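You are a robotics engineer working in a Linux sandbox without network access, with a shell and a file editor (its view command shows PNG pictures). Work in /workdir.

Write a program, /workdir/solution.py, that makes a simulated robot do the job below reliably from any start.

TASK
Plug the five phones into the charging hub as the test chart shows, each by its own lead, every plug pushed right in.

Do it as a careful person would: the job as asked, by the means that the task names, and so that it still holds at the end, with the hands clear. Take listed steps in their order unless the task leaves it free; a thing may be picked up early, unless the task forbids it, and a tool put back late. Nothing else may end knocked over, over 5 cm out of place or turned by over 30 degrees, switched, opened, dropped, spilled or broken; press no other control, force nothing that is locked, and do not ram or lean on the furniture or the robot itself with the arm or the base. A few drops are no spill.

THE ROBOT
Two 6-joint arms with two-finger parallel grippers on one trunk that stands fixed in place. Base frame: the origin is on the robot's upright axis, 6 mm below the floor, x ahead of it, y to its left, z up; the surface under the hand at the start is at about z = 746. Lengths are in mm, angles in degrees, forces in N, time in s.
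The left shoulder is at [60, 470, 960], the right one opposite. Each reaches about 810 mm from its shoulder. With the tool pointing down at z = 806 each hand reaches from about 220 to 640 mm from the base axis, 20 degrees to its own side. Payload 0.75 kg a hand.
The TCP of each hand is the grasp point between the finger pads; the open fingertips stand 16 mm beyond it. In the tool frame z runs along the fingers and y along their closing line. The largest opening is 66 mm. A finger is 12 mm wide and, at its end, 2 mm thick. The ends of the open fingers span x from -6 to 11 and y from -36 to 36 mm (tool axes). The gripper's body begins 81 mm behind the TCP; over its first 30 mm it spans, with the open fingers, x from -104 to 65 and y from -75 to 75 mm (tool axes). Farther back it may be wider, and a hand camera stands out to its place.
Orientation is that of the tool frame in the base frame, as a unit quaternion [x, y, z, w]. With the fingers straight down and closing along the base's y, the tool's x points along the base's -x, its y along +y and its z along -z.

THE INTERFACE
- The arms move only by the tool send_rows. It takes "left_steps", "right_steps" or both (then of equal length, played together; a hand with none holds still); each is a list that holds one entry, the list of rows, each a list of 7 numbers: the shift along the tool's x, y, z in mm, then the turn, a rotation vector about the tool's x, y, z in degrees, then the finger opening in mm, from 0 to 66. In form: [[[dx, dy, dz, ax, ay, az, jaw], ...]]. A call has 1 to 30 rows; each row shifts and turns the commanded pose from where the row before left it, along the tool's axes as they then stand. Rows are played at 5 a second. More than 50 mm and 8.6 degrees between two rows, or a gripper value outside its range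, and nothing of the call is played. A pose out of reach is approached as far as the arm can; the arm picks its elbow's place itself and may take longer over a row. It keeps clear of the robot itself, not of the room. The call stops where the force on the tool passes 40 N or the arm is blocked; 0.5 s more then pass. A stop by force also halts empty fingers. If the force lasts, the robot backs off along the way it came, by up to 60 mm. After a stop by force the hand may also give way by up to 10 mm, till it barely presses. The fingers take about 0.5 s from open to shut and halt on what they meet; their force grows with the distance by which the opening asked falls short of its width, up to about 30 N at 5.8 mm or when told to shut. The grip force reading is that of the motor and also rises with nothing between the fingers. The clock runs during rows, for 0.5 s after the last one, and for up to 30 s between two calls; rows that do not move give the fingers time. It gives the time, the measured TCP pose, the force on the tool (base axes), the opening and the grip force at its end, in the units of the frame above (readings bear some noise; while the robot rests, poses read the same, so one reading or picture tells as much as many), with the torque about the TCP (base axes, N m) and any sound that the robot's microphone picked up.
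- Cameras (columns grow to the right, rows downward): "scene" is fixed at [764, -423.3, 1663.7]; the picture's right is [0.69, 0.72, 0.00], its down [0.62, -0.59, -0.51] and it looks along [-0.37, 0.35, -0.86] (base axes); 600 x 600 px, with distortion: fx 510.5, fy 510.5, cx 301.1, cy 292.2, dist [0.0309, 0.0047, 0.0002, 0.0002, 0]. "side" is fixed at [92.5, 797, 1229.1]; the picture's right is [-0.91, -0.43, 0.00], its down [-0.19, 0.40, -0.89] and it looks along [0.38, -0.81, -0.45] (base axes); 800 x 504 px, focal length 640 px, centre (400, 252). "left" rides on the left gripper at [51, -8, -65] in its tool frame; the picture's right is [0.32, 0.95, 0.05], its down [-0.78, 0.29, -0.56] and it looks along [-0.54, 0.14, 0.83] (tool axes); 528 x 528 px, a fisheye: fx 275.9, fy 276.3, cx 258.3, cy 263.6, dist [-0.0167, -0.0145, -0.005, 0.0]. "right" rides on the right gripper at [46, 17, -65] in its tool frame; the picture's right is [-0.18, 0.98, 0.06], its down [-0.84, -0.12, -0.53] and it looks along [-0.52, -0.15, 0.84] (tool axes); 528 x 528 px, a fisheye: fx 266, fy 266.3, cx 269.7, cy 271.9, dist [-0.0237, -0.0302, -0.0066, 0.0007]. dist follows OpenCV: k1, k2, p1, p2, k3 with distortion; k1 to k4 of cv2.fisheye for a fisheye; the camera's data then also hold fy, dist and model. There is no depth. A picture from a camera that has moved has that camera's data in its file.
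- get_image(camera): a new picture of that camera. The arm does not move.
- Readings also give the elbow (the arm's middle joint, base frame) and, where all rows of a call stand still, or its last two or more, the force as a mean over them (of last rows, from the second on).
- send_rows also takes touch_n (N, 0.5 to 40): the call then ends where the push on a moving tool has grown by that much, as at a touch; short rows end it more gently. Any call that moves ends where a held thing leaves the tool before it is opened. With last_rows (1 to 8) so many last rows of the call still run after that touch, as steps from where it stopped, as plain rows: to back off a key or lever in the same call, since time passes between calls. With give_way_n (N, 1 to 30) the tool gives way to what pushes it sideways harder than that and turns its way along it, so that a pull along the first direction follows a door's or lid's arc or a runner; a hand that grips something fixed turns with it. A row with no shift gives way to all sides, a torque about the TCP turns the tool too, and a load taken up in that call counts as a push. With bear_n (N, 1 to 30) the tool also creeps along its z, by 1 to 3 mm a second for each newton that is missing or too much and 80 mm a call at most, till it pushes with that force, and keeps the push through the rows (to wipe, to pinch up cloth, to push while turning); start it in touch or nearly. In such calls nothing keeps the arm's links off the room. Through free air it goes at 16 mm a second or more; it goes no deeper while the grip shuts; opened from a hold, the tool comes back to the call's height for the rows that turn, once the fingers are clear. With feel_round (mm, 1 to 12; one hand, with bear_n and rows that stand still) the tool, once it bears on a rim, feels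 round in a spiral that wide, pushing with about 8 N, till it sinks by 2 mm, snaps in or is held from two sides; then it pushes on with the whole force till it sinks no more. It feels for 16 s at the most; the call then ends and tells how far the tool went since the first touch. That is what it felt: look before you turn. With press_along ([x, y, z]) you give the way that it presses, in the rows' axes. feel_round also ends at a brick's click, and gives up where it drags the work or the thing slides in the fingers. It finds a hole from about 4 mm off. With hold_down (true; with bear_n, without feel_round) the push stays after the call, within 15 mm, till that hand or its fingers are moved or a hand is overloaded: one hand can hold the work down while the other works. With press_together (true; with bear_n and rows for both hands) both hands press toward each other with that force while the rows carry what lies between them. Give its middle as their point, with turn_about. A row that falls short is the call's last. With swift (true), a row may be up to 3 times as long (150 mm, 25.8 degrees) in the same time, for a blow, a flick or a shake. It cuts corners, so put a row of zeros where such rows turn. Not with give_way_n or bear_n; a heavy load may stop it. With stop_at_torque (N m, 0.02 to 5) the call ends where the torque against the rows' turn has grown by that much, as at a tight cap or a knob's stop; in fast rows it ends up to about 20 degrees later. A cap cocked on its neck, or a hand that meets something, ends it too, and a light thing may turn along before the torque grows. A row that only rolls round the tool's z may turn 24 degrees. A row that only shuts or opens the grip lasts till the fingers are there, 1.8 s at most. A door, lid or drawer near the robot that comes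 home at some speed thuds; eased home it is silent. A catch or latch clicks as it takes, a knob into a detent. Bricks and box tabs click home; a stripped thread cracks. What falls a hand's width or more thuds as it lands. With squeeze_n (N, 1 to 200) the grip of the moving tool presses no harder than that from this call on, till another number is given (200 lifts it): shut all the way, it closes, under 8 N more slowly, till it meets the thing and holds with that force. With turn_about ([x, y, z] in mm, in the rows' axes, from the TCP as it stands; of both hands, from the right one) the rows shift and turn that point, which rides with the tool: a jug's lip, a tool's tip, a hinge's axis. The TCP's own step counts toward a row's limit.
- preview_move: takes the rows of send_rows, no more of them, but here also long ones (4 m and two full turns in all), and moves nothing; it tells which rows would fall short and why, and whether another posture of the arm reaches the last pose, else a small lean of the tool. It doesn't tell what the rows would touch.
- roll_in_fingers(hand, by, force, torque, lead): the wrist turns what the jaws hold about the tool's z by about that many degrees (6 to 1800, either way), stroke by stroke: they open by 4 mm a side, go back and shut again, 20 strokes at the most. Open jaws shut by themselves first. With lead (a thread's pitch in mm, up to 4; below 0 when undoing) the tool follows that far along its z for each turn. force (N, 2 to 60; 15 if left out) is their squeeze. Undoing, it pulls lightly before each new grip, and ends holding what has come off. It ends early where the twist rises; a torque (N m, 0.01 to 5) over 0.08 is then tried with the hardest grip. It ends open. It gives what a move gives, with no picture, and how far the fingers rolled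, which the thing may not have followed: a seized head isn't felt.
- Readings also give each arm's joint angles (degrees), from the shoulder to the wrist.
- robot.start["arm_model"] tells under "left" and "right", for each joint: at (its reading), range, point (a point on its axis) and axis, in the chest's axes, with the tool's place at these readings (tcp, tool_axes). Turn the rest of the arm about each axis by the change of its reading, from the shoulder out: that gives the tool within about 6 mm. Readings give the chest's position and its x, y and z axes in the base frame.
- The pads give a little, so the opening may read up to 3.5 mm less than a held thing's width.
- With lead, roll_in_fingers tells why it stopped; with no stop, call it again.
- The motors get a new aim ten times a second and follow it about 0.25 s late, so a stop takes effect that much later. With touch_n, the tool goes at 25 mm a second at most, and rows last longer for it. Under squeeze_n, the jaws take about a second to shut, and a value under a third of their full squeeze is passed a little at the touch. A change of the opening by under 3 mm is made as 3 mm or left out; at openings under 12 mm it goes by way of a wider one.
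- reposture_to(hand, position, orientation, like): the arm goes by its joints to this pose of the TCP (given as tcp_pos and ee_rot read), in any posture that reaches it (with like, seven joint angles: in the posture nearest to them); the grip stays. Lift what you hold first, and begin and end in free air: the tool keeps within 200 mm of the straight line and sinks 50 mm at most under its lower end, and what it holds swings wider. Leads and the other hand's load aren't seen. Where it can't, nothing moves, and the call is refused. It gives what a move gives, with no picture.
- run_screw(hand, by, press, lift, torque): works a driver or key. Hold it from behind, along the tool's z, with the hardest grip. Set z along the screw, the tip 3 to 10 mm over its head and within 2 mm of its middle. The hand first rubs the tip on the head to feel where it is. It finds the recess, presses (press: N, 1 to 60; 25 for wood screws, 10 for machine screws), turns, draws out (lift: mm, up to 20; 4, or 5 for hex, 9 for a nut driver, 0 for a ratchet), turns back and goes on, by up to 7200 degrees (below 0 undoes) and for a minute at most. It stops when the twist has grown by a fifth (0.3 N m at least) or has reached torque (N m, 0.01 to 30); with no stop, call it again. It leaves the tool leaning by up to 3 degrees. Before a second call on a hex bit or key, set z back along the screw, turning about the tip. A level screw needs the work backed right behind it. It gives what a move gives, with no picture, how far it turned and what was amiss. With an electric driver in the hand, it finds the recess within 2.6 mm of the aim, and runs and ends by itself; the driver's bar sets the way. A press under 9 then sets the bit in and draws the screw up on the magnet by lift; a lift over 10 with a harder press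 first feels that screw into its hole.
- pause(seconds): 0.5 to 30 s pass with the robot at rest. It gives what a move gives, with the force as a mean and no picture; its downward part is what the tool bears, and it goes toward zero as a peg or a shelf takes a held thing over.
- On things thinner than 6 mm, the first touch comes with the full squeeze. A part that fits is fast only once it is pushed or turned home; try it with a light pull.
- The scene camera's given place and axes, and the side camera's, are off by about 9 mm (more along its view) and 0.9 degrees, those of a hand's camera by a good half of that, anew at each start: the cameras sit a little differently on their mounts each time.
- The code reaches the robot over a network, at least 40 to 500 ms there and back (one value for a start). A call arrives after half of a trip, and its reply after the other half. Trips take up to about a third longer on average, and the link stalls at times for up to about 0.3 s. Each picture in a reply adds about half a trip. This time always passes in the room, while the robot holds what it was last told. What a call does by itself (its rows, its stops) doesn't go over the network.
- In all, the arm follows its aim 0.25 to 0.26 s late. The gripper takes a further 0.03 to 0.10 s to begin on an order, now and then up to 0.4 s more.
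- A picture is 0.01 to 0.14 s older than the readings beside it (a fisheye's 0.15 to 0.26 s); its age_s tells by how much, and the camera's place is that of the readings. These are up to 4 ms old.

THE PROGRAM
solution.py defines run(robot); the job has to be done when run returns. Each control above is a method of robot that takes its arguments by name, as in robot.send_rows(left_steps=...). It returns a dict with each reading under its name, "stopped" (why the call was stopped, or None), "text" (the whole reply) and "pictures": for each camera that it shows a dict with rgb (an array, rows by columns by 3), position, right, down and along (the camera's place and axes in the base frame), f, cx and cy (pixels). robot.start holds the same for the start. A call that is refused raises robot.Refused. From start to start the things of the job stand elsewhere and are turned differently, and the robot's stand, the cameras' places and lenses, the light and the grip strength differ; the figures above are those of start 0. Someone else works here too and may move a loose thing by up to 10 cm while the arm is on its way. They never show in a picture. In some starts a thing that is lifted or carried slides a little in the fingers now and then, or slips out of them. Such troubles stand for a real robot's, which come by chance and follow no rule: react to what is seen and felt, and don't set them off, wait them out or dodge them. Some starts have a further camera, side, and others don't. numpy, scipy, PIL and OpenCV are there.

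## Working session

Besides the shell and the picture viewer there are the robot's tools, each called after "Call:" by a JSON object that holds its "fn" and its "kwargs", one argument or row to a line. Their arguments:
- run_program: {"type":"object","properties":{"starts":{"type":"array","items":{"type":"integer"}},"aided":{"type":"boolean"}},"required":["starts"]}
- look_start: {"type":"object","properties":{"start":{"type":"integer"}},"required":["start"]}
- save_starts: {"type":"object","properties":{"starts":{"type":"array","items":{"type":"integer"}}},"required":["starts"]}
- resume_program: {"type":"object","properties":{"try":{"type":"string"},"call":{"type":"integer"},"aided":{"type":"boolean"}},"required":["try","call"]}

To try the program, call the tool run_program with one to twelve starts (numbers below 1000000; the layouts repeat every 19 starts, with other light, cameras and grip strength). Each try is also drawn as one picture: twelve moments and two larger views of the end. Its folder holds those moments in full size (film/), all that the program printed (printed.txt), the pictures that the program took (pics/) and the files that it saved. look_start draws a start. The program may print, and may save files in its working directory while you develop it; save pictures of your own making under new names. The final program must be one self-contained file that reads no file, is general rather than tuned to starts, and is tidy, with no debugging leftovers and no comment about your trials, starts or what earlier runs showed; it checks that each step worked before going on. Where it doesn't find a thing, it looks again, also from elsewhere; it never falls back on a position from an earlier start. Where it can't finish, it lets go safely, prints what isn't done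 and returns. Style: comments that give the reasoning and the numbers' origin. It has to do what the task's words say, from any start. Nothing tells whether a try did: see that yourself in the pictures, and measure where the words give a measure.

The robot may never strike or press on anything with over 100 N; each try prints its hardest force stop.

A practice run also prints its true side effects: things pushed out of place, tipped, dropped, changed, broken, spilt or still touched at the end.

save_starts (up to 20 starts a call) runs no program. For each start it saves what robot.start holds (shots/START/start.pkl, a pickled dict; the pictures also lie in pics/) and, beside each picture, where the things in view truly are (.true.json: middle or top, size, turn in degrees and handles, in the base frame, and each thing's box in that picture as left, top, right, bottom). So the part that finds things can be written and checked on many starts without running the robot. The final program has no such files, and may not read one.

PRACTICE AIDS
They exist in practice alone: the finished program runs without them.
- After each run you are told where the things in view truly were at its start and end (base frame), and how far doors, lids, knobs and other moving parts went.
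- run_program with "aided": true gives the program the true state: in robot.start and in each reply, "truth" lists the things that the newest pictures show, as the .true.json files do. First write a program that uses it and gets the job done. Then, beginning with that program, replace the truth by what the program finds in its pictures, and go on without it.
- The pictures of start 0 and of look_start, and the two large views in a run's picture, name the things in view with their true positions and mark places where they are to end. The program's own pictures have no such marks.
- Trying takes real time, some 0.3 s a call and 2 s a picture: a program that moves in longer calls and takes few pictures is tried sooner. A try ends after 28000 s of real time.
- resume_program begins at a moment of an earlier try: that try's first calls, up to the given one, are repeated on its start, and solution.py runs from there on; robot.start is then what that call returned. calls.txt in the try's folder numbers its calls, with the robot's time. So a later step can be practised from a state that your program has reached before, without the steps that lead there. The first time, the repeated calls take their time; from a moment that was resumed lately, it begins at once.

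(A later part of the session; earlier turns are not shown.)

```bash
cd /workdir && cat build.sh && wc -l src/* dev/* && cat src/00_head.py src/10_arm.py
```

```text
#!/bin/bash
# usage: build.sh [extra files...]  -> development build;  build.sh final -> final program
cd /workdir
if [ "$1" = final ]; then cat src/*.py | grep -v '#DBG' > solution.py; else cat src/*.py "$@" dev/harness.py > solution.py; fi
python3 -m py_compile solution.py
    83 src/00_head.py
   284 src/10_arm.py
   285 src/20_view.py
   200 src/30_ports.py
    70 src/40_chart.py
   255 src/50_plugs.py
   162 src/60_looking.py
   431 src/70_job.py
    15 dev/an1.py
    13 dev/an2.py
    44 dev/an3.py
    36 dev/an4.py
    69 dev/an5.py
    58 dev/base.py
    23 dev/exp_g1.py
    27 dev/exp_g2.py
    18 dev/exp_g3.py
    16 dev/exp_map.py
    40 dev/exp_push.py
    29 dev/exp_survey.py
    43 dev/harness.py
    12 dev/mock.py
    11 dev/pics.py
    62 dev/replay.py
    92 dev/sfm.py
     7 dev/show.py
    13 dev/t1.py
     9 dev/t10.py
    13 dev/t11.py
    13 dev/t12.py
     8 dev/t13.py
    19 dev/t14.py
    25 dev/t15.py
    11 dev/t16.py
    28 dev/t17.py
    40 dev/t18.py
    24 dev/t2.py
    15 dev/t3.py
    10 dev/t4.py
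    14 dev/t5.py
    14 dev/t6.py
    18 dev/t7.py
     9 dev/t8.py
    27 dev/t9.py
  2695 total
"""Plug five phones into the charging hub as the test chart shows."""
import itertools

import cv2
import numpy as np
from scipy import special
from scipy.optimize import least_squares, linear_sum_assignment
from scipy.spatial import ConvexHull
from scipy.spatial.transform import Rotation

cv2.setNumThreads(1)


class Trouble(Exception):
    """A step did not work; the message says which."""


# ---------------------------------------------------------------- geometry

UP = np.array([0.0, 0.0, 1.0])
CORNERS = np.array(list(itertools.product((-0.5, 0.5), repeat=3)))


def turn(vector):
    """Rotation matrix of a rotation vector (radians)."""
    return cv2.Rodrigues(np.asarray(vector, float))[0]


def turn_vector(matrix):
    return Rotation.from_matrix(matrix).as_rotvec()


def heading(yaw):
    """Level frame whose x points `yaw` radians left of the base's x."""
    return turn(UP * yaw)


def tool_axes(yaw, lean, roll=0.0):
    """Fingers down, closing across the heading, then leaned so that they point ahead along it (radians)."""
    return heading(yaw) @ turn([roll, 0, 0]) @ turn([0, -lean, 0]) @ np.diag([-1.0, 1.0, -1.0])


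def wrap(angle):
    return (angle + np.pi) % (2 * np.pi) - np.pi


def unit(vector):
    return vector / np.linalg.norm(vector, axis=-1, keepdims=True)


def cross(a, b):
    """np.cross without its overhead, which would dominate the kinematics."""
    return a[..., [1, 2, 0]] * b[..., [2, 0, 1]] - a[..., [2, 0, 1]] * b[..., [1, 2, 0]]


def blur(image, sigma):
    return cv2.GaussianBlur(image, (0, 0), sigma)


def masked_blur(image, mask, sigma):
    """Local mean over the masked pixels alone."""
    weight = blur(mask, sigma) + 1e-4
    if image.ndim == 3:
        return blur(image * mask[..., None], sigma) / weight[..., None]
    return blur(image * mask, sigma) / weight


def peak(score):
    """Sub-pixel (row, column) of a map's maximum, its value and its weakest curvature; None on the border."""
    i, j = np.unravel_index(score.argmax(), score.shape)
    if not (0 < i < score.shape[0] - 1 and 0 < j < score.shape[1] - 1):
        return None
    s = score[i - 1:i + 2, j - 1:j + 2].tolist()
    gi, gj = (s[2][1] - s[0][1]) / 2, (s[1][2] - s[1][0]) / 2
    a, c = 2 * s[1][1] - s[2][1] - s[0][1], 2 * s[1][1] - s[1][2] - s[1][0]
    b = (s[2][0] + s[0][2] - s[2][2] - s[0][0]) / 4
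    det = a * c - b * b
    if det <= 1e-12:
        return np.array([i, j], float), s[1][1], 0.0
    shift = np.clip([(c * gi - b * gj) / det, (a * gj - b * gi) / det], -1, 1)
    return shift + [i, j], s[1][1], (a + c) / 2 - np.hypot((a - c) / 2, b)


# ---------------------------------------------------------------- the arms

JOINTS = [0, 1, 3, 4, 5, 6]     # the third of the seven readings is a joint that this arm lacks
JAW_OPEN = 66.0
# Corners of a finger in the tool frame, y counted from its pad; traced from the hand cameras' pictures.
FINGER = np.array([[x, y, 16.0] for x in (8.3, -2.3) for y in (0, 2)]
                  + [[x, y, -52.0] for x in (30, -25) for y in (6, 26)] + [[-25, y, -85.0] for y in (6, 45)])
STIFFNESS = np.array([78.0, 270, 250, 52, 80, 20])      # of the joints, N m a radian; measured by pressing

# What calibration finds for an arm, and how far each part is expected to be off (radians, mm, pixels).
ZEROS, MOUNT_SHIFT, MOUNT_TURN, FLEX, BASE_SHIFT, BASE_TILT, LENS = (
    slice(0, 6), slice(6, 9), slice(9, 12), slice(12, 18), slice(18, 21), slice(21, 23), slice(23, 26))
ERROR_SPREAD = np.r_[[0.02] * 3, [0.05] * 3, [5.0] * 3, [0.008] * 3, [0.001] * 3, [0.005] * 3,
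                     [1.5] * 3, [0.005] * 2, 0.003, 1.0, 1.0]


class Chain:
    """One arm's kinematics: as the motors read it, and as it truly stands once calibrated."""

    def __init__(self, start, side):
        model = start["arm_model"][side]
        chest, axes = np.array(start["chest position"]), np.array(start["chest axes"])
        self.at = np.radians(model["at"])[JOINTS]
        self.range = np.radians(model["range"])[JOINTS]
        self.points = np.array(model["point"])[JOINTS] @ axes + chest
        self.axes = unit(np.array(model["axis"])[JOINTS] @ axes)
        self.tcp = np.array(model["tcp"]) @ axes + chest
        self.tool = Rotation.from_matrix((np.array(model["tool_axes"]) @ axes).T).as_matrix()
        eye, eye_axes = picture_pose(start["pictures"][side])
        self.given_mount = self.tool.T @ (eye - self.tcp), self.tool.T @ eye_axes
        self.errors = np.zeros(len(ERROR_SPREAD))

    def links(self, q):
        """TCP, tool axes, and each joint's axis and a point on it."""
        R, shift = np.eye(3), np.zeros(3)
        axes, points = np.empty((6, 3)), np.empty((6, 3))
        for j in range(6):
            axes[j], points[j] = R @ self.axes[j], R @ self.points[j] + shift
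            R = R @ turn(self.axes[j] * (q[j] - self.at[j]))
            shift = points[j] - R @ self.points[j]
        return R @ self.tcp + shift, R @ self.tool, axes, points

    def jacobian(self, q, point=None):
        tcp, _, axes, points = self.links(q)
        return np.vstack([cross(axes, (tcp if point is None else point) - points).T, axes.T])

    def weight(self, q):
        """Torque of gravity on each joint (N m), with rough masses: only its pattern matters, its size is fitted."""
        tcp, _, axes, points = self.links(q)
        torque = np.zeros(6)
        for kg, place, last in ((0.8, 0.3 * points[1] + 0.7 * points[2], 2), (0.75, points[3], 3),
                                (0.9, 0.58 * points[4] + 0.42 * tcp, 5)):
            torque[:last] -= kg * 9.81e-3 * cross(axes, place - points)[:last, 2]
        return torque

    def solve(self, p, R, q):
        """Motor angles near q at which the pose is read; None where there are none."""
        q = np.array(q, float)
        for _ in range(30):
            tcp, tool, axes, points = self.links(q)
            J = np.vstack([cross(axes, tcp - points).T, axes.T * 200])
            miss = np.r_[p - tcp, cv2.Rodrigues(R @ tool.T)[0].ravel() * 200]
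            if miss @ miss < 1e-4:
                return q
            step = np.linalg.solve(J.T @ J + np.eye(6), J.T @ miss)
            q += step * min(1.0, 0.4 / np.abs(step).max())
            q[2] = max(q[2], 0.22)      # the elbow is straight at 11 degrees; never go through that
        return None

    def true_pose(self, q):
        e = self.errors
        tcp, tool, _, points = self.links(q + e[ZEROS] + e[FLEX] * self.weight(q))
        tilt = turn([*e[BASE_TILT], 0])
        return points[1] + tilt @ (tcp - points[1]) + e[BASE_SHIFT], tilt @ tool

    def true_solve(self, p, R, q):
        """Motor angles at which the tool truly has this pose; None where there are none."""
        e = self.errors
        tilt, shoulder = turn([*e[BASE_TILT], 0]), self.points[1]
        bent = self.solve(shoulder + tilt.T @ (p - e[BASE_SHIFT] - shoulder), tilt.T @ R, q + e[ZEROS])
        return None if bent is None else bent - e[ZEROS] - e[FLEX] * self.weight(bent - e[ZEROS])

    def mount(self):
        """The camera's true place and axes in the tool frame."""
        return (self.given_mount[0] + self.errors[MOUNT_SHIFT],
                turn(self.errors[MOUNT_TURN]) @ self.given_mount[1])

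    def postures(self, p, R):
        """The motor angles, wrist bent one way and the other, at which the tool truly has this pose."""
        upper, fore = self.points[2] - self.points[1], self.points[4] - self.points[2]
        wrist = p - R[:, 2] * np.linalg.norm(self.tcp - self.points[4]) - self.points[1]
        a, b, d = np.linalg.norm([upper, fore, wrist], axis=1)
        if not 100 < d < a + b:
            return []
        upper, fore, line = (np.arctan2(np.hypot(v[0], v[1]), v[2]) for v in (upper, fore, wrist))
        shoulder = line - np.arccos((a * a + d * d - b * b) / (2 * a * d)) - upper
        elbow = line + np.arccos((b * b + d * d - a * a) / (2 * b * d)) - fore - shoulder
        q = np.array([np.arctan2(wrist[1], wrist[0]) * self.axes[0, 2], self.at[1] + shoulder, self.at[2] + elbow, 0, 0, 0])
        _, tool, axes, _ = self.links(q)
        M, senses = tool.T @ R, np.sign((axes[3:] * tool.T[[2, 1, 2]]).sum(1))
        found = []
        for way in (1, -1):
            q[3:] = senses * [np.arctan2(way * M[1, 2], way * M[0, 2]), way * np.arccos(np.clip(M[2, 2], -1, 1)),
                              np.arctan2(way * M[2, 1], -way * M[2, 0])]
            found.append(self.true_solve(p, R, q - self.errors[ZEROS]))
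        return [q for q in found if q is not None and self.margin(q) > 1.5]

    def margin(self, q):
        return np.degrees(min((q - self.range[:, 0]).min(), (self.range[:, 1] - q).min()))

    def room(self, p, R):
        """Degrees left to the nearest joint stop, straight elbow or straight wrist; below 0 if out of reach."""
        # The elbow counts half: it turns twice as far as the shoulder for the same reach.
        return max((min(self.margin(q), (np.degrees(q[2]) - 24) / 2, abs(np.degrees(q[4])) - 4)
                    for q in self.postures(p, R)), default=-90.0)


class Arm:
    """Moves one hand to true poses.

    Each joint is a spring with dry friction: it rests `sag` from its order and starts to move only once the
    order is a further `band` away. Both are learned from the moves themselves and added to every order.
    """

    def __init__(self, robot, side):
        self.robot, self.side = robot, side
        self.sign = 1.0 if side == "left" else -1.0
        self.chain = Chain(robot.start, side)
        self.lens = Lens(robot.start["pictures"][side])
        self.take_reading(robot.start)
        self.order = self.q.copy()
        self.jaw = JAW_OPEN
        self.way = np.zeros(6)          # the side of its friction band on which each joint's order lies
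        self.trim = np.zeros(6)         # what the fitted lag missed at the present posture
        self.lags = [[] for _ in range(6)]
        self.lag_fit = self.first_lag_fit()

    @staticmethod
    def first_lag_fit():
        """Per joint: offset, sag per N m, band, band per N m; sizes typical of this kind of arm."""
        return np.radians([[0, 0, 0.25, 0], [0, -0.14, 0.2, 0.05], [0, -0.18, 0.2, 0.06],
                           [0, -0.5, 0.15, 0], [0, -0.4, 0.12, 0], [0, 0, 0.3, 0]])

    def take_reading(self, reply):
        """The joint angles come in tenths of a degree (1 mm at the hand); the TCP reading sharpens them."""
        self.reply = reply
        q = np.radians(reply[self.side + "_joint angles"])[JOINTS]
        tcp, tool, _, _ = self.chain.links(q)
        read = Rotation.from_quat(reply[self.side + "_ee_rot"]).as_matrix()
        weight = np.array([20.0] * 3 + [1000.0] * 3)
        miss = np.r_[reply[self.side + "_tcp_pos"] - tcp, turn_vector(read @ tool.T)] * weight
        J = self.chain.jacobian(q) * weight[:, None]
        self.q = q + np.linalg.solve(J.T @ J + np.eye(6) * 1e6, J.T @ miss)
        self.p, self.R = self.chain.true_pose(self.q)
        self.width = reply[self.side + "_width"]
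        self.force = np.array(reply.get(self.side + "_mean force", reply[self.side + "_wrist_force"]))

    def lag(self, q, way):
        """How far the order must lie from q to bring each joint there, moving in the sense `way`."""
        load = self.chain.weight(q)
        return (self.lag_fit * np.c_[np.ones(6), load, way, way * np.abs(load)]).sum(1)

    def at_ease(self):
        """The order under which the arm stays where it is and presses on nothing."""
        return self.q + self.lag(self.q, np.zeros(6))

    def learn_lag(self, moved):
        load = self.chain.weight(self.q)
        prior = np.diag([0.05, 4.0, 0.5, 25.0])
        for j in np.flatnonzero(moved):
            self.lags[j].append([1, load[j], self.way[j], self.way[j] * abs(load[j]), self.order[j] - self.q[j]])
            rows = np.array(self.lags[j][-120:])
            A, b = rows[:, :4], rows[:, 4]
            self.lag_fit[j] = np.linalg.solve(A.T @ A + prior, A.T @ b + prior @ self.first_lag_fit()[j])

    def rows(self, orders):
        """Rows that take the ordered pose through these joint orders, split where one would be too long."""
        rows = []
        for order in orders:
            p0, R0 = self.chain.links(self.order)[:2]
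            p1, R1 = self.chain.links(order)[:2]
            twist = turn_vector(R0.T @ R1)
            parts = int(max(np.linalg.norm(p1 - p0) / 49, np.degrees(np.linalg.norm(twist)) / 8.4)) + 1
            for k in range(parts):
                shift = (R0 @ turn(twist * k / parts)).T @ (p1 - p0) / parts
                rows.append([float(v) for v in (*shift, *np.degrees(twist / parts), self.jaw)])
            self.order = np.array(order)
        return rows

    def play(self, orders, **options):
        rows = self.rows(orders)
        for k in range(0, len(rows), 30):
            self.take_reading(self.robot.send_rows(**{self.side + "_steps": [rows[k:k + 30]]}, **options))
            if self.reply["stopped"] or "out of reach" in self.reply["text"]:
                why = self.reply["stopped"] or "out of reach"
                self.regain()
                raise Trouble(f"the {self.side} arm was stopped ({why})")

    def regain(self):
        """At the start and after a stop the robot's order is unknown; reposture_to sets it to a known pose."""
        order = self.at_ease()
        p, R = self.chain.links(order)[:2]
        like = np.insert(np.degrees(order), 2, 0.0)
        try:
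            self.take_reading(self.robot.reposture_to(hand=self.side, position=p.tolist(), like=like.tolist(),
                                                      orientation=Rotation.from_matrix(R).as_quat().tolist()))
        except self.robot.Refused:
            pass
        self.order, self.way = order, np.zeros(6)

    def path(self, points, R, step=30.0):
        """Joint angles that lead the TCP in straight lines through the points and leave the tool with axes R.

        On the way the wrist's joints just turn evenly. Holding the tool's axes to a course instead would whip
        the forearm round whenever the wrist comes near to straight.
        """
        def effort(q):
            return abs(q[3] - self.q[3]) + 4 * max(0.0, abs(q[3]) - 1.7)

        goal = min(self.chain.postures(np.asarray(points[-1], float), R), key=effort, default=None)
        if goal is None:
            raise Trouble(f"the {self.side} arm does not reach {np.round(points[-1])}")
        corners = np.array([self.p, *points], float)
        lengths = np.linalg.norm(np.diff(corners, axis=0), axis=1) + 1e-6
        turning = lengths.copy()
        if len(lengths) > 2:            # rise and descend with hardly any turning
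            turning[[0, -1]] *= 0.15
        shares = np.r_[0, np.cumsum(turning)] / turning.sum()
        low, high = self.chain.range[:3, 0] + [0.04, 0.04, 0.35], self.chain.range[:3, 1] - 0.04
        path = []
        for k, length in enumerate(lengths):
            swing = np.degrees(np.abs(goal - self.q).max()) * (shares[k + 1] - shares[k])
            for part in np.linspace(0, 1, int(max(length / step, swing / 7)) + 2)[1:]:
                q = self.q + (goal - self.q) * (shares[k] + part * (shares[k + 1] - shares[k]))
                for _ in range(3):
                    J = self.chain.jacobian(q)[:3, :3]
                    miss = corners[k] + part * (corners[k + 1] - corners[k]) - self.chain.true_pose(q)[0]
                    q[:3] = np.clip(q[:3] + np.linalg.solve(J.T @ J + 100 * np.eye(3), J.T @ miss), low, high)
                path.append(q)
        return path[:-1] + [goal]

    def move(self, p, R, step=30.0):
        self.follow(self.path([p], R, step))

    def follow(self, path):
        """Go through joint angles in free air."""
        if len(path) > 2:               # ease into the end, so that no joint coasts past it
            path[-1:] = [path[-2] + (path[-1] - path[-2]) * share for share in (0.6, 0.9, 1.0)]
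        orders, before, run = [], self.q, np.zeros(6)
        for q in path:
            change = q - before
            run = np.where(change * run < 0, 0, run) + change
            self.way = np.clip(self.way + change / np.radians(0.1), -1, 1)
            self.trim *= np.exp(-np.abs(change).max() / np.radians(15))
            orders.append(q + self.lag(q, self.way) + self.trim)
            before = q
        self.play(orders + orders[-1:])
        moved = (np.abs(run) > np.radians(0.5)) & (np.abs(path[-1] - self.q) < np.radians(2.0))
        self.learn_lag(moved)
        missed = self.order - self.q - self.lag(self.q, self.way)
        self.trim += 0.6 * moved * (missed - self.trim)

    def press(self, p, R, point, force, along):
        """Bend the joints' springs so that a point of the tool, about to move `along`, exerts this force."""
        q = self.chain.true_solve(p, R, self.q)
        if q is None:
            raise Trouble(f"the {self.side} arm is at the end of its reach")
        J = self.chain.jacobian(self.q + self.chain.errors[ZEROS], self.p + self.R @ point)
        self.way = np.clip(np.linalg.solve(J, np.r_[along, 0, 0, 0]) / np.radians(0.02), -1, 1)
        order = q + self.lag(q, self.way) + J[:3].T @ force / 1000 / STIFFNESS
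        self.play([(self.order + order) / 2] + [order] * 3)

    def relax(self):
        self.way = np.zeros(6)
        self.play([(self.order + self.at_ease()) / 2, self.at_ease()])

    def grip(self, jaw, rows=3, **options):
        self.jaw = float(jaw)
        self.play([self.order] * rows, **options)

    def look(self):
        return View(self, self.robot.get_image(camera=self.side)["pictures"][self.side])
```

```bash
cd /workdir && cat src/20_view.py src/30_ports.py
```

```text
# ---------------------------------------------------------------- pictures and self-calibration

def picture_pose(picture):
    axes = np.array([picture["right"], picture["down"], picture["along"]], float).T
    return np.array(picture["position"], float), Rotation.from_matrix(axes).as_matrix()


class Lens:
    """A hand camera's fisheye."""

    FIELD = 1.02        # radians off the axis that the round picture still covers

    def __init__(self, picture):
        self.given = np.array([picture["f"], picture.get("fy", picture["f"]), picture["cx"], picture["cy"]], float)
        self.k = np.array(picture["dist"], float)
        self.size = picture["rgb"].shape[1::-1]
        self.angles = np.linspace(0, 1.3, 1300)
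        self.radii = self.bend(self.angles)
        self.wood = self.white = None       # how this camera shows the bench and white things
        self.correct(np.zeros(3))
        columns, rows = np.meshgrid(np.arange(self.size[0]), np.arange(self.size[1]))
        self.pixels = np.stack([columns, rows], -1).astype(np.float32)
        inside = (np.linalg.norm(self.pixels - self.c, axis=-1) < 0.505 * self.size[0])
        self.inside = inside & (self.rays(self.pixels)[..., 2] > np.cos(self.FIELD))

    def correct(self, errors):
        self.f, self.c = self.given[:2] * (1 + errors[0]), self.given[2:] + errors[1:]

    def bend(self, angle):
        a2, k = angle * angle, self.k
        return angle * (1 + a2 * (k[0] + a2 * (k[1] + a2 * (k[2] + a2 * k[3]))))

    def project(self, points):
        across = np.hypot(points[..., 0], points[..., 1]) + 1e-9
        angle = np.arctan2(across, points[..., 2])
        radius = np.where(angle < 1.3, self.bend(angle), 3.0)       # far off the picture where the model ends
        return points[..., :2] * (radius / across)[..., None] * self.f + self.c

    def rays(self, pixels):
        flat = (pixels - self.c) / self.f
        radius = np.hypot(flat[..., 0], flat[..., 1]) + 1e-12
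        angle = np.interp(radius, self.radii, self.angles)
        return np.concatenate([flat * (np.sin(angle) / radius)[..., None], np.cos(angle)[..., None]], -1)


def chroma(rgb):
    """Colour without brightness: logs of red over green and blue over green."""
    logs = np.log(rgb + 12.0)
    return np.stack([logs[..., 0] - logs[..., 1], logs[..., 2] - logs[..., 1]], -1)


class View:
    """A picture from a hand, with the joint angles at which it was taken."""

    def __init__(self, arm, picture):
        self.chain, self.lens, self.side = arm.chain, arm.lens, arm.side
        self.rgb, self.width = np.asarray(picture["rgb"]), arm.width
        # The picture's pose has more digits than the joint readings.
        eye, axes = picture_pose(picture)
        tool = axes @ self.chain.given_mount[1].T
        q = self.chain.solve(eye - tool @ self.chain.given_mount[0], tool, arm.q)
        self.q = arm.q if q is None else q
        self.slack = np.zeros(6)        # what calibration leaves over at this posture, per joint
        self.place()

    def place(self):
        self.tcp, self.tool = self.chain.true_pose(self.q + self.slack)
        shift, axes = self.chain.mount()
        self.eye, self.axes = self.tcp + self.tool @ shift, self.tool @ axes

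    def project(self, points):
        return self.lens.project((points - self.eye) @ self.axes)

    def rays(self, pixels):
        return self.lens.rays(pixels) @ self.axes.T

    def on_level(self, pixels, z):
        rays = self.rays(pixels)
        return self.eye + rays * ((z - self.eye[2]) / np.minimum(rays[..., 2:], -0.02))

    def sample(self, image, points):
        return cv2.remap(image, self.project(points).astype(np.float32), None, cv2.INTER_LINEAR)

    def unblocked(self, margin=4):
        """Mask of the pixels that show the room and not the hand's own fingers."""
        mask = self.lens.inside.astype(np.uint8)
        eye, axes = self.chain.mount()
        shares = np.linspace(0, 1, 12)[:, None, None]
        for sense in (1, -1):
            corners = ((FINGER + [0, self.width / 2, 0]) * [1, sense, 1] - eye) @ axes
            flat = corners[:, :2] / np.maximum(corners[:, 2:], 1.0)
            hull = cv2.convexHull(flat.astype(np.float32))[:, 0]
            hull = unit(np.c_[hull, np.ones(len(hull))])
            outline = (hull + shares * (np.roll(hull, -1, 0) - hull)).transpose(1, 0, 2).reshape(-1, 3)
            cv2.fillPoly(mask, [self.lens.project(outline).round().astype(np.int32)], 0)
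        return cv2.erode(mask, np.ones((2 * margin + 1,) * 2))

    def shows(self, point, margin=4):
        return bool(self.sample(self.unblocked(margin), point[None, None])[0, 0])

    def bare_wood(self):
        """Mask of the pixels that have the bench's colour."""
        rgb = blur(self.rgb.astype(np.float32), 1.5)
        tint, level = chroma(self.lens.wood), self.lens.wood[1]
        off = (chroma(rgb) - tint) / [0.16, 0.12 + 0.25 * abs(tint[1])]
        mask = ((off ** 2).sum(-1) < 1) & (rgb[..., 1] > 0.4 * level) & self.lens.inside
        mask = cv2.morphologyEx(mask.astype(np.uint8), cv2.MORPH_CLOSE, np.ones((2, 2)))
        return cv2.erode(mask, np.ones((7, 7)))


class Bench:
    """Calibrates both arms and cameras on the grain of the bench top.

    A speck seen from two places must come out at one spot of one level plane. Thousands of such matches fix
    the joints' zeros, the cameras' mounts and the bench's height, which takes the readings' errors from
    several degrees down to about a pixel.
    """

    SLACK = np.radians([0.03, 0.03, 0.04, 0.05, 0.05, 0.06])        # scatter of single postures about the fit

    def __init__(self, arms):
        self.chains = [arm.chain for arm in arms]
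        self.z = self.first_z = 742.0       # the task's figure, good to about a centimetre; fitted below
        self.views, self.matches = [], {}

    def learn_wood(self, views):
        """The bench's colour for one camera: the median of what lies on the strip below the hands."""
        found = []
        for view in views:
            spots = view.on_level(view.lens.pixels[::4, ::4], self.z)
            rgb = view.rgb[::4, ::4].astype(np.float32)
            near = np.linalg.norm(spots - view.eye, axis=-1) < 1.4 * (view.eye[2] - self.z)
            found.append(rgb[near & (spots[..., 0] > 260) & view.lens.inside[::4, ::4] & (rgb[..., 0] > 60)])
        found = np.concatenate(found)
        views[0].lens.wood = np.median(found / (found[:, 1:2] + 1), 0) * np.median(found[:, 1] + 1)

    @staticmethod
    def learn_white(views):
        """White for one camera: its palest pixels short of glare, which are paper, labels and numbers."""
        rgb = np.concatenate([view.rgb[::2, ::2].reshape(-1, 3) for view in views])
        rgb = rgb[rgb.max(1) < 250]
        views[0].lens.white = np.median(rgb[rgb.min(1) >= np.percentile(rgb.min(1), 99.7)], 0)

    def add(self, view):
        view.wood = view.bare_wood()
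        self.views.append(view)

    def footprint(self, view):
        """Which cells of a 12 mm grid over the bench this view shows as bare wood, and not too obliquely."""
        x, y = np.meshgrid(np.arange(200, 800, 12.0), np.arange(-620, 620, 12.0))
        spots = np.stack([x, y, np.full_like(x, self.z)], -1)
        steep = np.linalg.norm(spots - view.eye, axis=-1) < 2.2 * (view.eye[2] - self.z)
        return ((view.sample(view.wood, spots) > 0) & steep).ravel().astype(np.float32)

    def match(self, a, b, coarse):
        """Lay view b over view a by way of the bench plane and find what shift is left at the specks."""
        if a.eye[2] < b.eye[2]:
            a, b = b, a                 # work at the resolution of the farther view
        shrink, half, reach = (2, 12, 20) if coarse else (1, 11, 4)
        knots = a.lens.pixels[::4, ::4] + 1.5
        spots = a.on_level(knots, self.z)
        steep = np.ones(knots.shape[:2], bool)
        for view in (a, b):
            steep &= np.linalg.norm(spots - view.eye, axis=-1) < 2.6 * (view.eye[2] - self.z)
        warp = cv2.resize(b.project(spots).astype(np.float32), a.lens.size)
        steep = cv2.resize(steep.astype(np.uint8), a.lens.size)
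        closer = (a.eye[2] - self.z) / (b.eye[2] - self.z)
        greys = [np.log(view.rgb[..., :2].sum(-1, dtype=np.float32) + 10) for view in (a, b)]
        greys[1] = cv2.remap(blur(greys[1], 0.4 * closer), warp, None, cv2.INTER_CUBIC)
        masks = [a.wood * steep, cv2.remap(b.wood, warp, None, cv2.INTER_NEAREST) * steep]
        grain = []
        for k in (0, 1):
            grey, masks[k] = (cv2.resize(image.astype(np.float32), None, fx=1 / shrink, fy=1 / shrink,
                                         interpolation=cv2.INTER_AREA) for image in (greys[k], masks[k]))
            grain.append((masked_blur(grey, masks[k], 0.9) - masked_blur(grey, masks[k], 3.5)) * masks[k])
        usable = (cv2.blur(masks[0] * masks[1], (2 * half + 1,) * 2) > 0.85).astype(np.uint8)
        specks = cv2.goodFeaturesToTrack(grain[0], 50, 0.005, 12 if coarse else 16, mask=usable, blockSize=9)
        if specks is None:
            return
        edge = half + reach
        first, second = (np.pad(image, edge) for image in grain)
        pairs = []
        for x, y in specks[:, 0].astype(int):
            patch = first[y + reach:y + reach + 2 * half + 1, x + reach:x + reach + 2 * half + 1]
            best = peak(cv2.matchTemplate(second[y:y + 2 * edge + 1, x:x + 2 * edge + 1], patch, cv2.TM_CCOEFF_NORMED))
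            if best and best[1] > 0.55 and best[2] > 0.03:
                pairs.append([x, y, x + best[0][1] - reach, y + best[0][0] - reach])
        if len(pairs) < 8:
            return
        pairs = (np.array(pairs) + 0.5) * shrink - 0.5
        here, there = a.on_level(pairs[:, :2], self.z), a.on_level(pairs[:, 2:], self.z)
        _, agree = cv2.findHomography(here[:, :2], there[:, :2], cv2.RANSAC, 0.8 * shrink)
        if agree is not None and agree.sum() >= max(8, 0.4 * len(pairs)):
            agree = agree.ravel() > 0
            self.matches.pop((b, a), None)
            self.matches[a, b] = pairs[agree, :2], b.project(there[agree])

    def link(self, views, partners, coarse=False):
        """Match each of the views with those it overlaps most; the other hand's count double, to tie the arms."""
        cover = np.array([self.footprint(view) for view in self.views])
        done = set()
        for view in views:
            shared = cover @ cover[self.views.index(view)]
            for k, other in enumerate(self.views):
                heights = sorted((view.eye[2] - self.z, other.eye[2] - self.z))
                fresh = other is not view and (other, view) not in done and shared[k] > 12
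                shared[k] *= fresh * (heights[0] / heights[1]) ** 2 * (1 if other.side == view.side else 2)
            for k in np.argsort(-shared)[:partners]:
                if shared[k] > 0:
                    done.add((view, self.views[k]))
                    self.match(view, self.views[k], coarse)

    def spot_slopes(self, view, pixels):
        """Where pixels meet the bench, and how that moves with the camera's place, turn and lens."""
        spots = view.on_level(np.stack([pixels, pixels + [0.01, 0], pixels + [0, 0.01]]), self.z)
        arm = spots[0] - view.eye
        slide = np.zeros((len(pixels), 2, 3))
        slide[:, 0, 0] = slide[:, 1, 1] = 1
        slide[:, :, 2] = -arm[:, :2] / arm[:, 2:]
        per_pixel = (spots[1:, :, :2] - spots[0, :, :2]).transpose(1, 2, 0) / 0.01
        zoom = -per_pixel @ (pixels - view.lens.c)[..., None]
        return spots[0, :, :2], np.concatenate([slide, cross(arm[:, None], slide), zoom, -per_pixel], 2)

    def camera_slopes(self, view):
        """How a view's place, turn and lens move with its arm's errors."""
        slopes = np.zeros((9, len(ERROR_SPREAD)))
        slopes[:6, ZEROS] = view.chain.jacobian(view.q + view.chain.errors[ZEROS], view.eye)
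        slopes[:6, FLEX] = slopes[:6, ZEROS] * view.chain.weight(view.q)
        slopes[:3, MOUNT_SHIFT] = slopes[3:6, MOUNT_TURN] = view.tool
        slopes[:3, BASE_SHIFT] = slopes[6:, LENS] = np.eye(3)
        slopes[:3, BASE_TILT] = cross(np.eye(3)[:2], view.eye - view.chain.points[1]).T
        slopes[3:5, BASE_TILT] = np.eye(2)
        return slopes

    def adjust(self, tolerances):
        """Gauss-Newton on all matches; each tolerance (pixels) is one round's scale for discounting bad ones."""
        size, count = len(ERROR_SPREAD), len(self.views)
        shared = 2 * size + 1
        slot = {view: np.arange(9 * k, 9 * k + 9) for k, view in enumerate(self.views)}
        for tolerance in tolerances:
            H, g, misses = np.zeros((9 * count, 9 * count)), np.zeros(9 * count), []
            for (a, b), (in_a, in_b) in self.matches.items():
                (here, Ja), (there, Jb) = self.spot_slopes(a, in_a), self.spot_slopes(b, in_b)
                miss = here - there
                Ja[:, :, 2] -= miss / (a.eye[2] - self.z)       # a miss is an angle: shrinking the scene is no gain
                pixel = np.linalg.norm(Ja[:, :, 7:], axis=(1, 2)) / np.sqrt(2)
                misses.append(np.linalg.norm(miss, axis=1) / pixel)
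                weight = 1 / (1 + (misses[-1] / tolerance) ** 2) / (max(tolerance, 0.35) * pixel) ** 2
                J = np.concatenate([Ja, -Jb], 2)
                weighted, index = (J * weight[:, None, None]).reshape(-1, 18), np.r_[slot[a], slot[b]]
                H[np.ix_(index, index)] += weighted.T @ J.reshape(-1, 18)
                g[index] += weighted.T @ miss.ravel()
            G = np.zeros((9 * count, shared + 6 * count))
            for k, view in enumerate(self.views):
                first, slopes = self.chains.index(view.chain) * size, self.camera_slopes(view)
                G[slot[view], first:first + size] = slopes
                G[slot[view], shared + 6 * k:shared + 6 * k + 6] = slopes[:, ZEROS]
                G[9 * k + 2, shared - 1] = -1
            slack = np.concatenate([view.slack for view in self.views])
            x = np.r_[self.chains[0].errors, self.chains[1].errors, self.z - self.first_z, slack]
            prior = 1 / np.r_[ERROR_SPREAD ** 2, ERROR_SPREAD ** 2, 15.0 ** 2, np.tile(self.SLACK, count) ** 2 + slack ** 2 / 9]
            H, g = G.T @ H @ G + np.diag(prior), G.T @ g + prior * x
            x -= np.linalg.solve(H, g)
            self.chains[0].errors, self.chains[1].errors = x[:size], x[size:2 * size]
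            self.z = self.first_z + x[shared - 1]
            for view, own in zip(self.views, x[shared:].reshape(-1, 6)):
                view.slack = own
                view.lens.correct(view.chain.errors[LENS])
                view.place()
        return np.median(np.concatenate(misses)) if misses else np.inf

    def calibrate(self):
        """From errors of some degrees: neighbouring views first, as they differ least, then all, then finely."""
        for chain in self.chains:
            own = [view for view in self.views if view.chain is chain]
            for a, b in zip(own, own[1:]):
                self.match(a, b, coarse=True)
        self.adjust([30, 10, 3, 1])
        self.link(self.views, 3, coarse=True)
        self.adjust([30, 10, 3, 1, 0.6])
        self.matches = {}
        self.link(self.views, 4)
        return self.adjust([2, 0.6, 0.3, 0.3])


# ---------------------------------------------------------------- ports

# Outer size of a port's metal rim and the rim's thickness, as measured in rectified pictures.
PORT_SIZE = {"wide": np.array([15.9, 8.3]), "slim": np.array([11.3, 5.4])}
RIM = 1.1


def plane_grid(centre, across, up, half_width, half_height, step):
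    """Points of a picture-like grid on a plane: columns run along `across`, rows against `up`."""
    columns, rows = (np.arange(-round(half / step), round(half / step) + 1) * step for half in (half_width, half_height))
    return centre + columns[None, :, None] * across - rows[:, None, None] * up


def soft_box(size, half, step, sigma):
    """A blurred rectangle on the same kind of grid."""
    x, y = (np.arange(-round(h / step), round(h / step) + 1) * step for h in half)
    x, y = (special.ndtr((t + s / 2) / w) - special.ndtr((t - s / 2) / w) for t, s, w in zip((x, y), size, sigma))
    return np.outer(y, x).astype(np.float32)


class Port:
    """A socket in an upright face; a plug goes in along `axes[:, 0]`."""

    def __init__(self, name, kind, centre, yaw):
        self.name, self.kind, self.centre, self.yaw = name, kind, centre, yaw
        self.sightings = []

    @property
    def axes(self):
        return heading(self.yaw)

    def sight(self, view, reach):
        """Pixel of the port's middle in a view and the share of the picture there that rim and hole explain."""
        step, size = 0.2, PORT_SIZE[self.kind]
        line = (self.centre - view.eye) @ self.axes
        distance = np.linalg.norm(line)
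        if line[0] < 0.35 * distance:
            return None, 0.0
        # About a pixel of blur, stretched where the face is seen at a slant.
        sigma = 0.85 * distance / view.lens.f[0] * np.hypot(line[0], line[1:]) / line[0]
        half = size / 2 + [2.5, 1.2]
        hole = soft_box(size - 2 * RIM, half, step, sigma)
        rim = soft_box(size, half, step, sigma) - hole
        patterns = np.linalg.qr(np.c_[np.ones(hole.size), hole.ravel(), rim.ravel()])[0].T[1:]
        points = plane_grid(self.centre, -self.axes[:, 1], UP, *(half + reach), step)
        patch = np.sqrt(view.sample(view.rgb.astype(np.float32), points))

        def slide(image, pattern):
            return cv2.matchTemplate(image, pattern.reshape(hole.shape).astype(np.float32), cv2.TM_CCORR)

        explained, total, ones = 0.0, 0.02 * hole.size, np.ones_like(hole)
        for channel in cv2.split(patch - patch.mean((0, 1))):
            explained += sum(slide(channel, pattern) ** 2 for pattern in patterns)
            total += slide(channel ** 2, ones) - slide(channel, ones) ** 2 / hole.size
        bright_rim = slide(patch[..., 2].copy(), rim / rim.sum() - hole / hole.sum()) > 0
        best = peak(explained / total * bright_rim)
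        if best is None:
            return None, 0.0
        row, column = best[0] + (np.array(hole.shape) - points.shape[:2]) / 2
        return view.project(self.centre - step * (column * self.axes[:, 1] + row * UP)), best[1]

    def triangulate(self, views, reach):
        """Cross the sight lines; False unless two or more agree and differ enough in direction."""
        near = [view for view in views if np.linalg.norm(view.eye - self.centre) < 230 and view.shows(self.centre, 14)]
        seen = [(view, pixel) for view in near for pixel, share in [self.sight(view, reach)] if share > 0.45]
        while len(seen) >= 2:
            fit = least_squares(lambda x: np.concatenate([view.project(x) - pixel for view, pixel in seen]),
                                self.centre, loss="soft_l1", f_scale=0.5)
            misses = np.linalg.norm(fit.fun.reshape(-1, 2), axis=1)
            if misses.max() < 0.9:
                lines = unit(np.array([fit.x - view.eye for view, _ in seen]))
                if (lines @ lines.T).min() > np.cos(np.radians(12)):
                    return False
                self.centre, self.sightings = fit.x, [view for view, _ in seen]
                return True
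            del seen[misses.argmax()]
        return False


def mosaic(views, points):
    """The views blended on a level grid; the nearest and steepest count most. Also gives their weight."""
    total, weights = np.zeros(points.shape, np.float32), np.zeros(points.shape[:2], np.float32)
    for view in views:
        pixels, line = view.project(points).astype(np.float32), view.eye - points
        weight = cv2.remap(view.unblocked(), pixels, None, cv2.INTER_NEAREST) * (200 * line[..., 2] / (line ** 2).sum(-1)) ** 4
        total += cv2.remap(view.rgb, pixels, None, cv2.INTER_LINEAR) * weight[..., None]
        weights += weight
    return total / (weights[..., None] + 1e-9), weights


def row_of_five(score, least, pitches, axis, slack):
    """Indices of five peaks of a map that follow each other at equal steps, roughly along one of its axes."""
    spots = np.argwhere((score == cv2.dilate(score, np.ones((11, 11)))) & (score > least))
    spots = spots[np.argsort(-score[tuple(spots.T)])[:40]]
    best = None
    for first, last in itertools.permutations(spots, 2):
        along = last - first
        if along[axis] > 2 * abs(along[1 - axis]) and pitches[0] < np.hypot(*along) / 4 < pitches[1]:
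            gaps = np.linalg.norm(np.linspace(first, last, 5)[:, None] - spots, axis=-1)
            chosen = spots[gaps.argmin(1)]
            if gaps.min(1).max() < slack and score[tuple(chosen.T)].min() > least:
                best, least = chosen, score[tuple(chosen.T)].min()
    return best


class Chart:
    """The card that leans behind the rack; its frame is at the middle one of its five phone icons."""

    LEAN = np.radians(18)

    def __init__(self, icon, yaw, span=(-145, 268)):
        self.icon, self.yaw, self.span = icon, yaw, span
        self.axes = heading(yaw) @ turn([0, self.LEAN, 0])

    def grid(self, half_width, half_height, step):
        return plane_grid(self.icon, -self.axes[:, 1], self.axes[:, 2], half_width, half_height, step)

    def clearance(self, points):
        x, y, z = ((points - self.icon) @ self.axes).T
        return np.max([-x - 10, self.span[0] - y, y - self.span[1], z - 180], 0).min()


class Station:
    """The hub with the rack of phones and the chart behind it.

    Its frame stands on the bench under the middle port, x into the hub. The sizes here were measured in the
    pictures; they only say where to look and what to keep clear of, as each port is then triangulated.
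    """

    HUB_TOP, HUB_PORT_HEIGHT, DIGIT_SETBACK = 39.0, 25.0, 14.5
    PHONE_PITCH, PHONE_SETBACK, PHONE_PORT_HEIGHT = 82.0, 64.0, 68.0

    def __init__(self, views, bench_z):
        digits = self.find_digits(views, bench_z + self.HUB_TOP)
        along = digits[0] - digits[-1]
        self.yaw = np.arctan2(-along[0], along[1])
        self.origin = digits.mean(0) - self.axes @ [self.DIGIT_SETBACK, 0, self.HUB_TOP]
        pitch = np.linalg.norm(along) / 4
        self.hub = [Port(f"hub port {k + 1}", "wide", self.at(0, (2 - k) * pitch, self.HUB_PORT_HEIGHT), self.yaw)
                    for k in range(5)]
        self.phones = [Port(f"phone {k + 1}", "slim", self.at(self.PHONE_SETBACK, (2 - k) * self.PHONE_PITCH,
                                                              self.PHONE_PORT_HEIGHT), self.yaw) for k in range(5)]
        self.chart = Chart(self.at(295, 0, 180), self.yaw, span=(-330, 330))        # roughly, until it is read

    @property
    def axes(self):
        return heading(self.yaw)

    def at(self, x, y, z):
        return self.origin + self.axes @ [x, y, z]

    def local(self, points):
        return (points - self.origin) @ self.axes

    @staticmethod
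    def find_digits(views, z):
        """The five numbers on the hub, from the left: white spots on black, in a row at equal steps."""
        step = 2.0
        points = plane_grid(np.array([480.0, 0, z]), np.array([0, -1.0, 0]), np.array([1.0, 0, 0]), 520, 220, step)
        rgb, weight = mosaic(views, points)
        ground = cv2.morphologyEx(rgb.max(-1), cv2.MORPH_OPEN, np.ones((9, 9)))
        ground = cv2.dilate(ground, np.ones((9, 9)))
        white = rgb.min(-1)
        score = (blur(white, 2.0) - blur(white, 6.0)) * (ground < 0.6 * np.median(rgb[weight > 0].max(-1)))
        row = row_of_five(score, 5.0, (46 / step, 66 / step), axis=1, slack=3.2)
        if row is None:
            raise Trouble("the hub was not found")
        return points[row[:, 0], row[:, 1]]

    def settle(self):
        """Take the frame from the triangulated ports, and move the ports not seen yet into line with them."""
        for row in (self.hub, self.phones):
            known = [k for k in range(5) if row[k].sightings]
            if len(known) >= 2:
                step, first = np.polyfit(known, [row[k].centre for k in known], 1)
                for k, port in enumerate(row):
                    port.yaw = np.arctan2(step[0], -step[1])
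                    if k not in known:
                        port.centre = first + k * step
        self.yaw = self.hub[2].yaw
        self.origin[:2] = self.hub[2].centre[:2]

    def boxes(self):
        """Opposite corners of the hub and of the rack, from the spacing and height of their ports."""
        hub, phones = (self.local(np.array([port.centre for port in row])) for row in (self.hub, self.phones))
        (_, y, z), pitch = hub[2], (hub[0, 1] - hub[4, 1]) / 4
        yield np.array([[0, y - 2.5 * pitch, 0], [0.95 * pitch, y + 2.5 * pitch, 1.58 * z]])
        (x, y, z), pitch = phones[2], (phones[0, 1] - phones[4, 1]) / 4
        yield np.array([[x - 4, y - 2.56 * pitch, 0], [x + 1.85 * pitch, y + 2.56 * pitch, z + 8]])

    def solids(self):
        return [self.origin + ((low + high) / 2 + CORNERS * (high - low)) @ self.axes.T for low, high in self.boxes()]

    def clearance(self, points):
        """Least distance of the points from hub, rack and chart."""
        local = self.local(points)
        return min(self.chart.clearance(points),
                   *(np.maximum(low - local, local - high).max(1).min() for low, high in self.boxes()))
```

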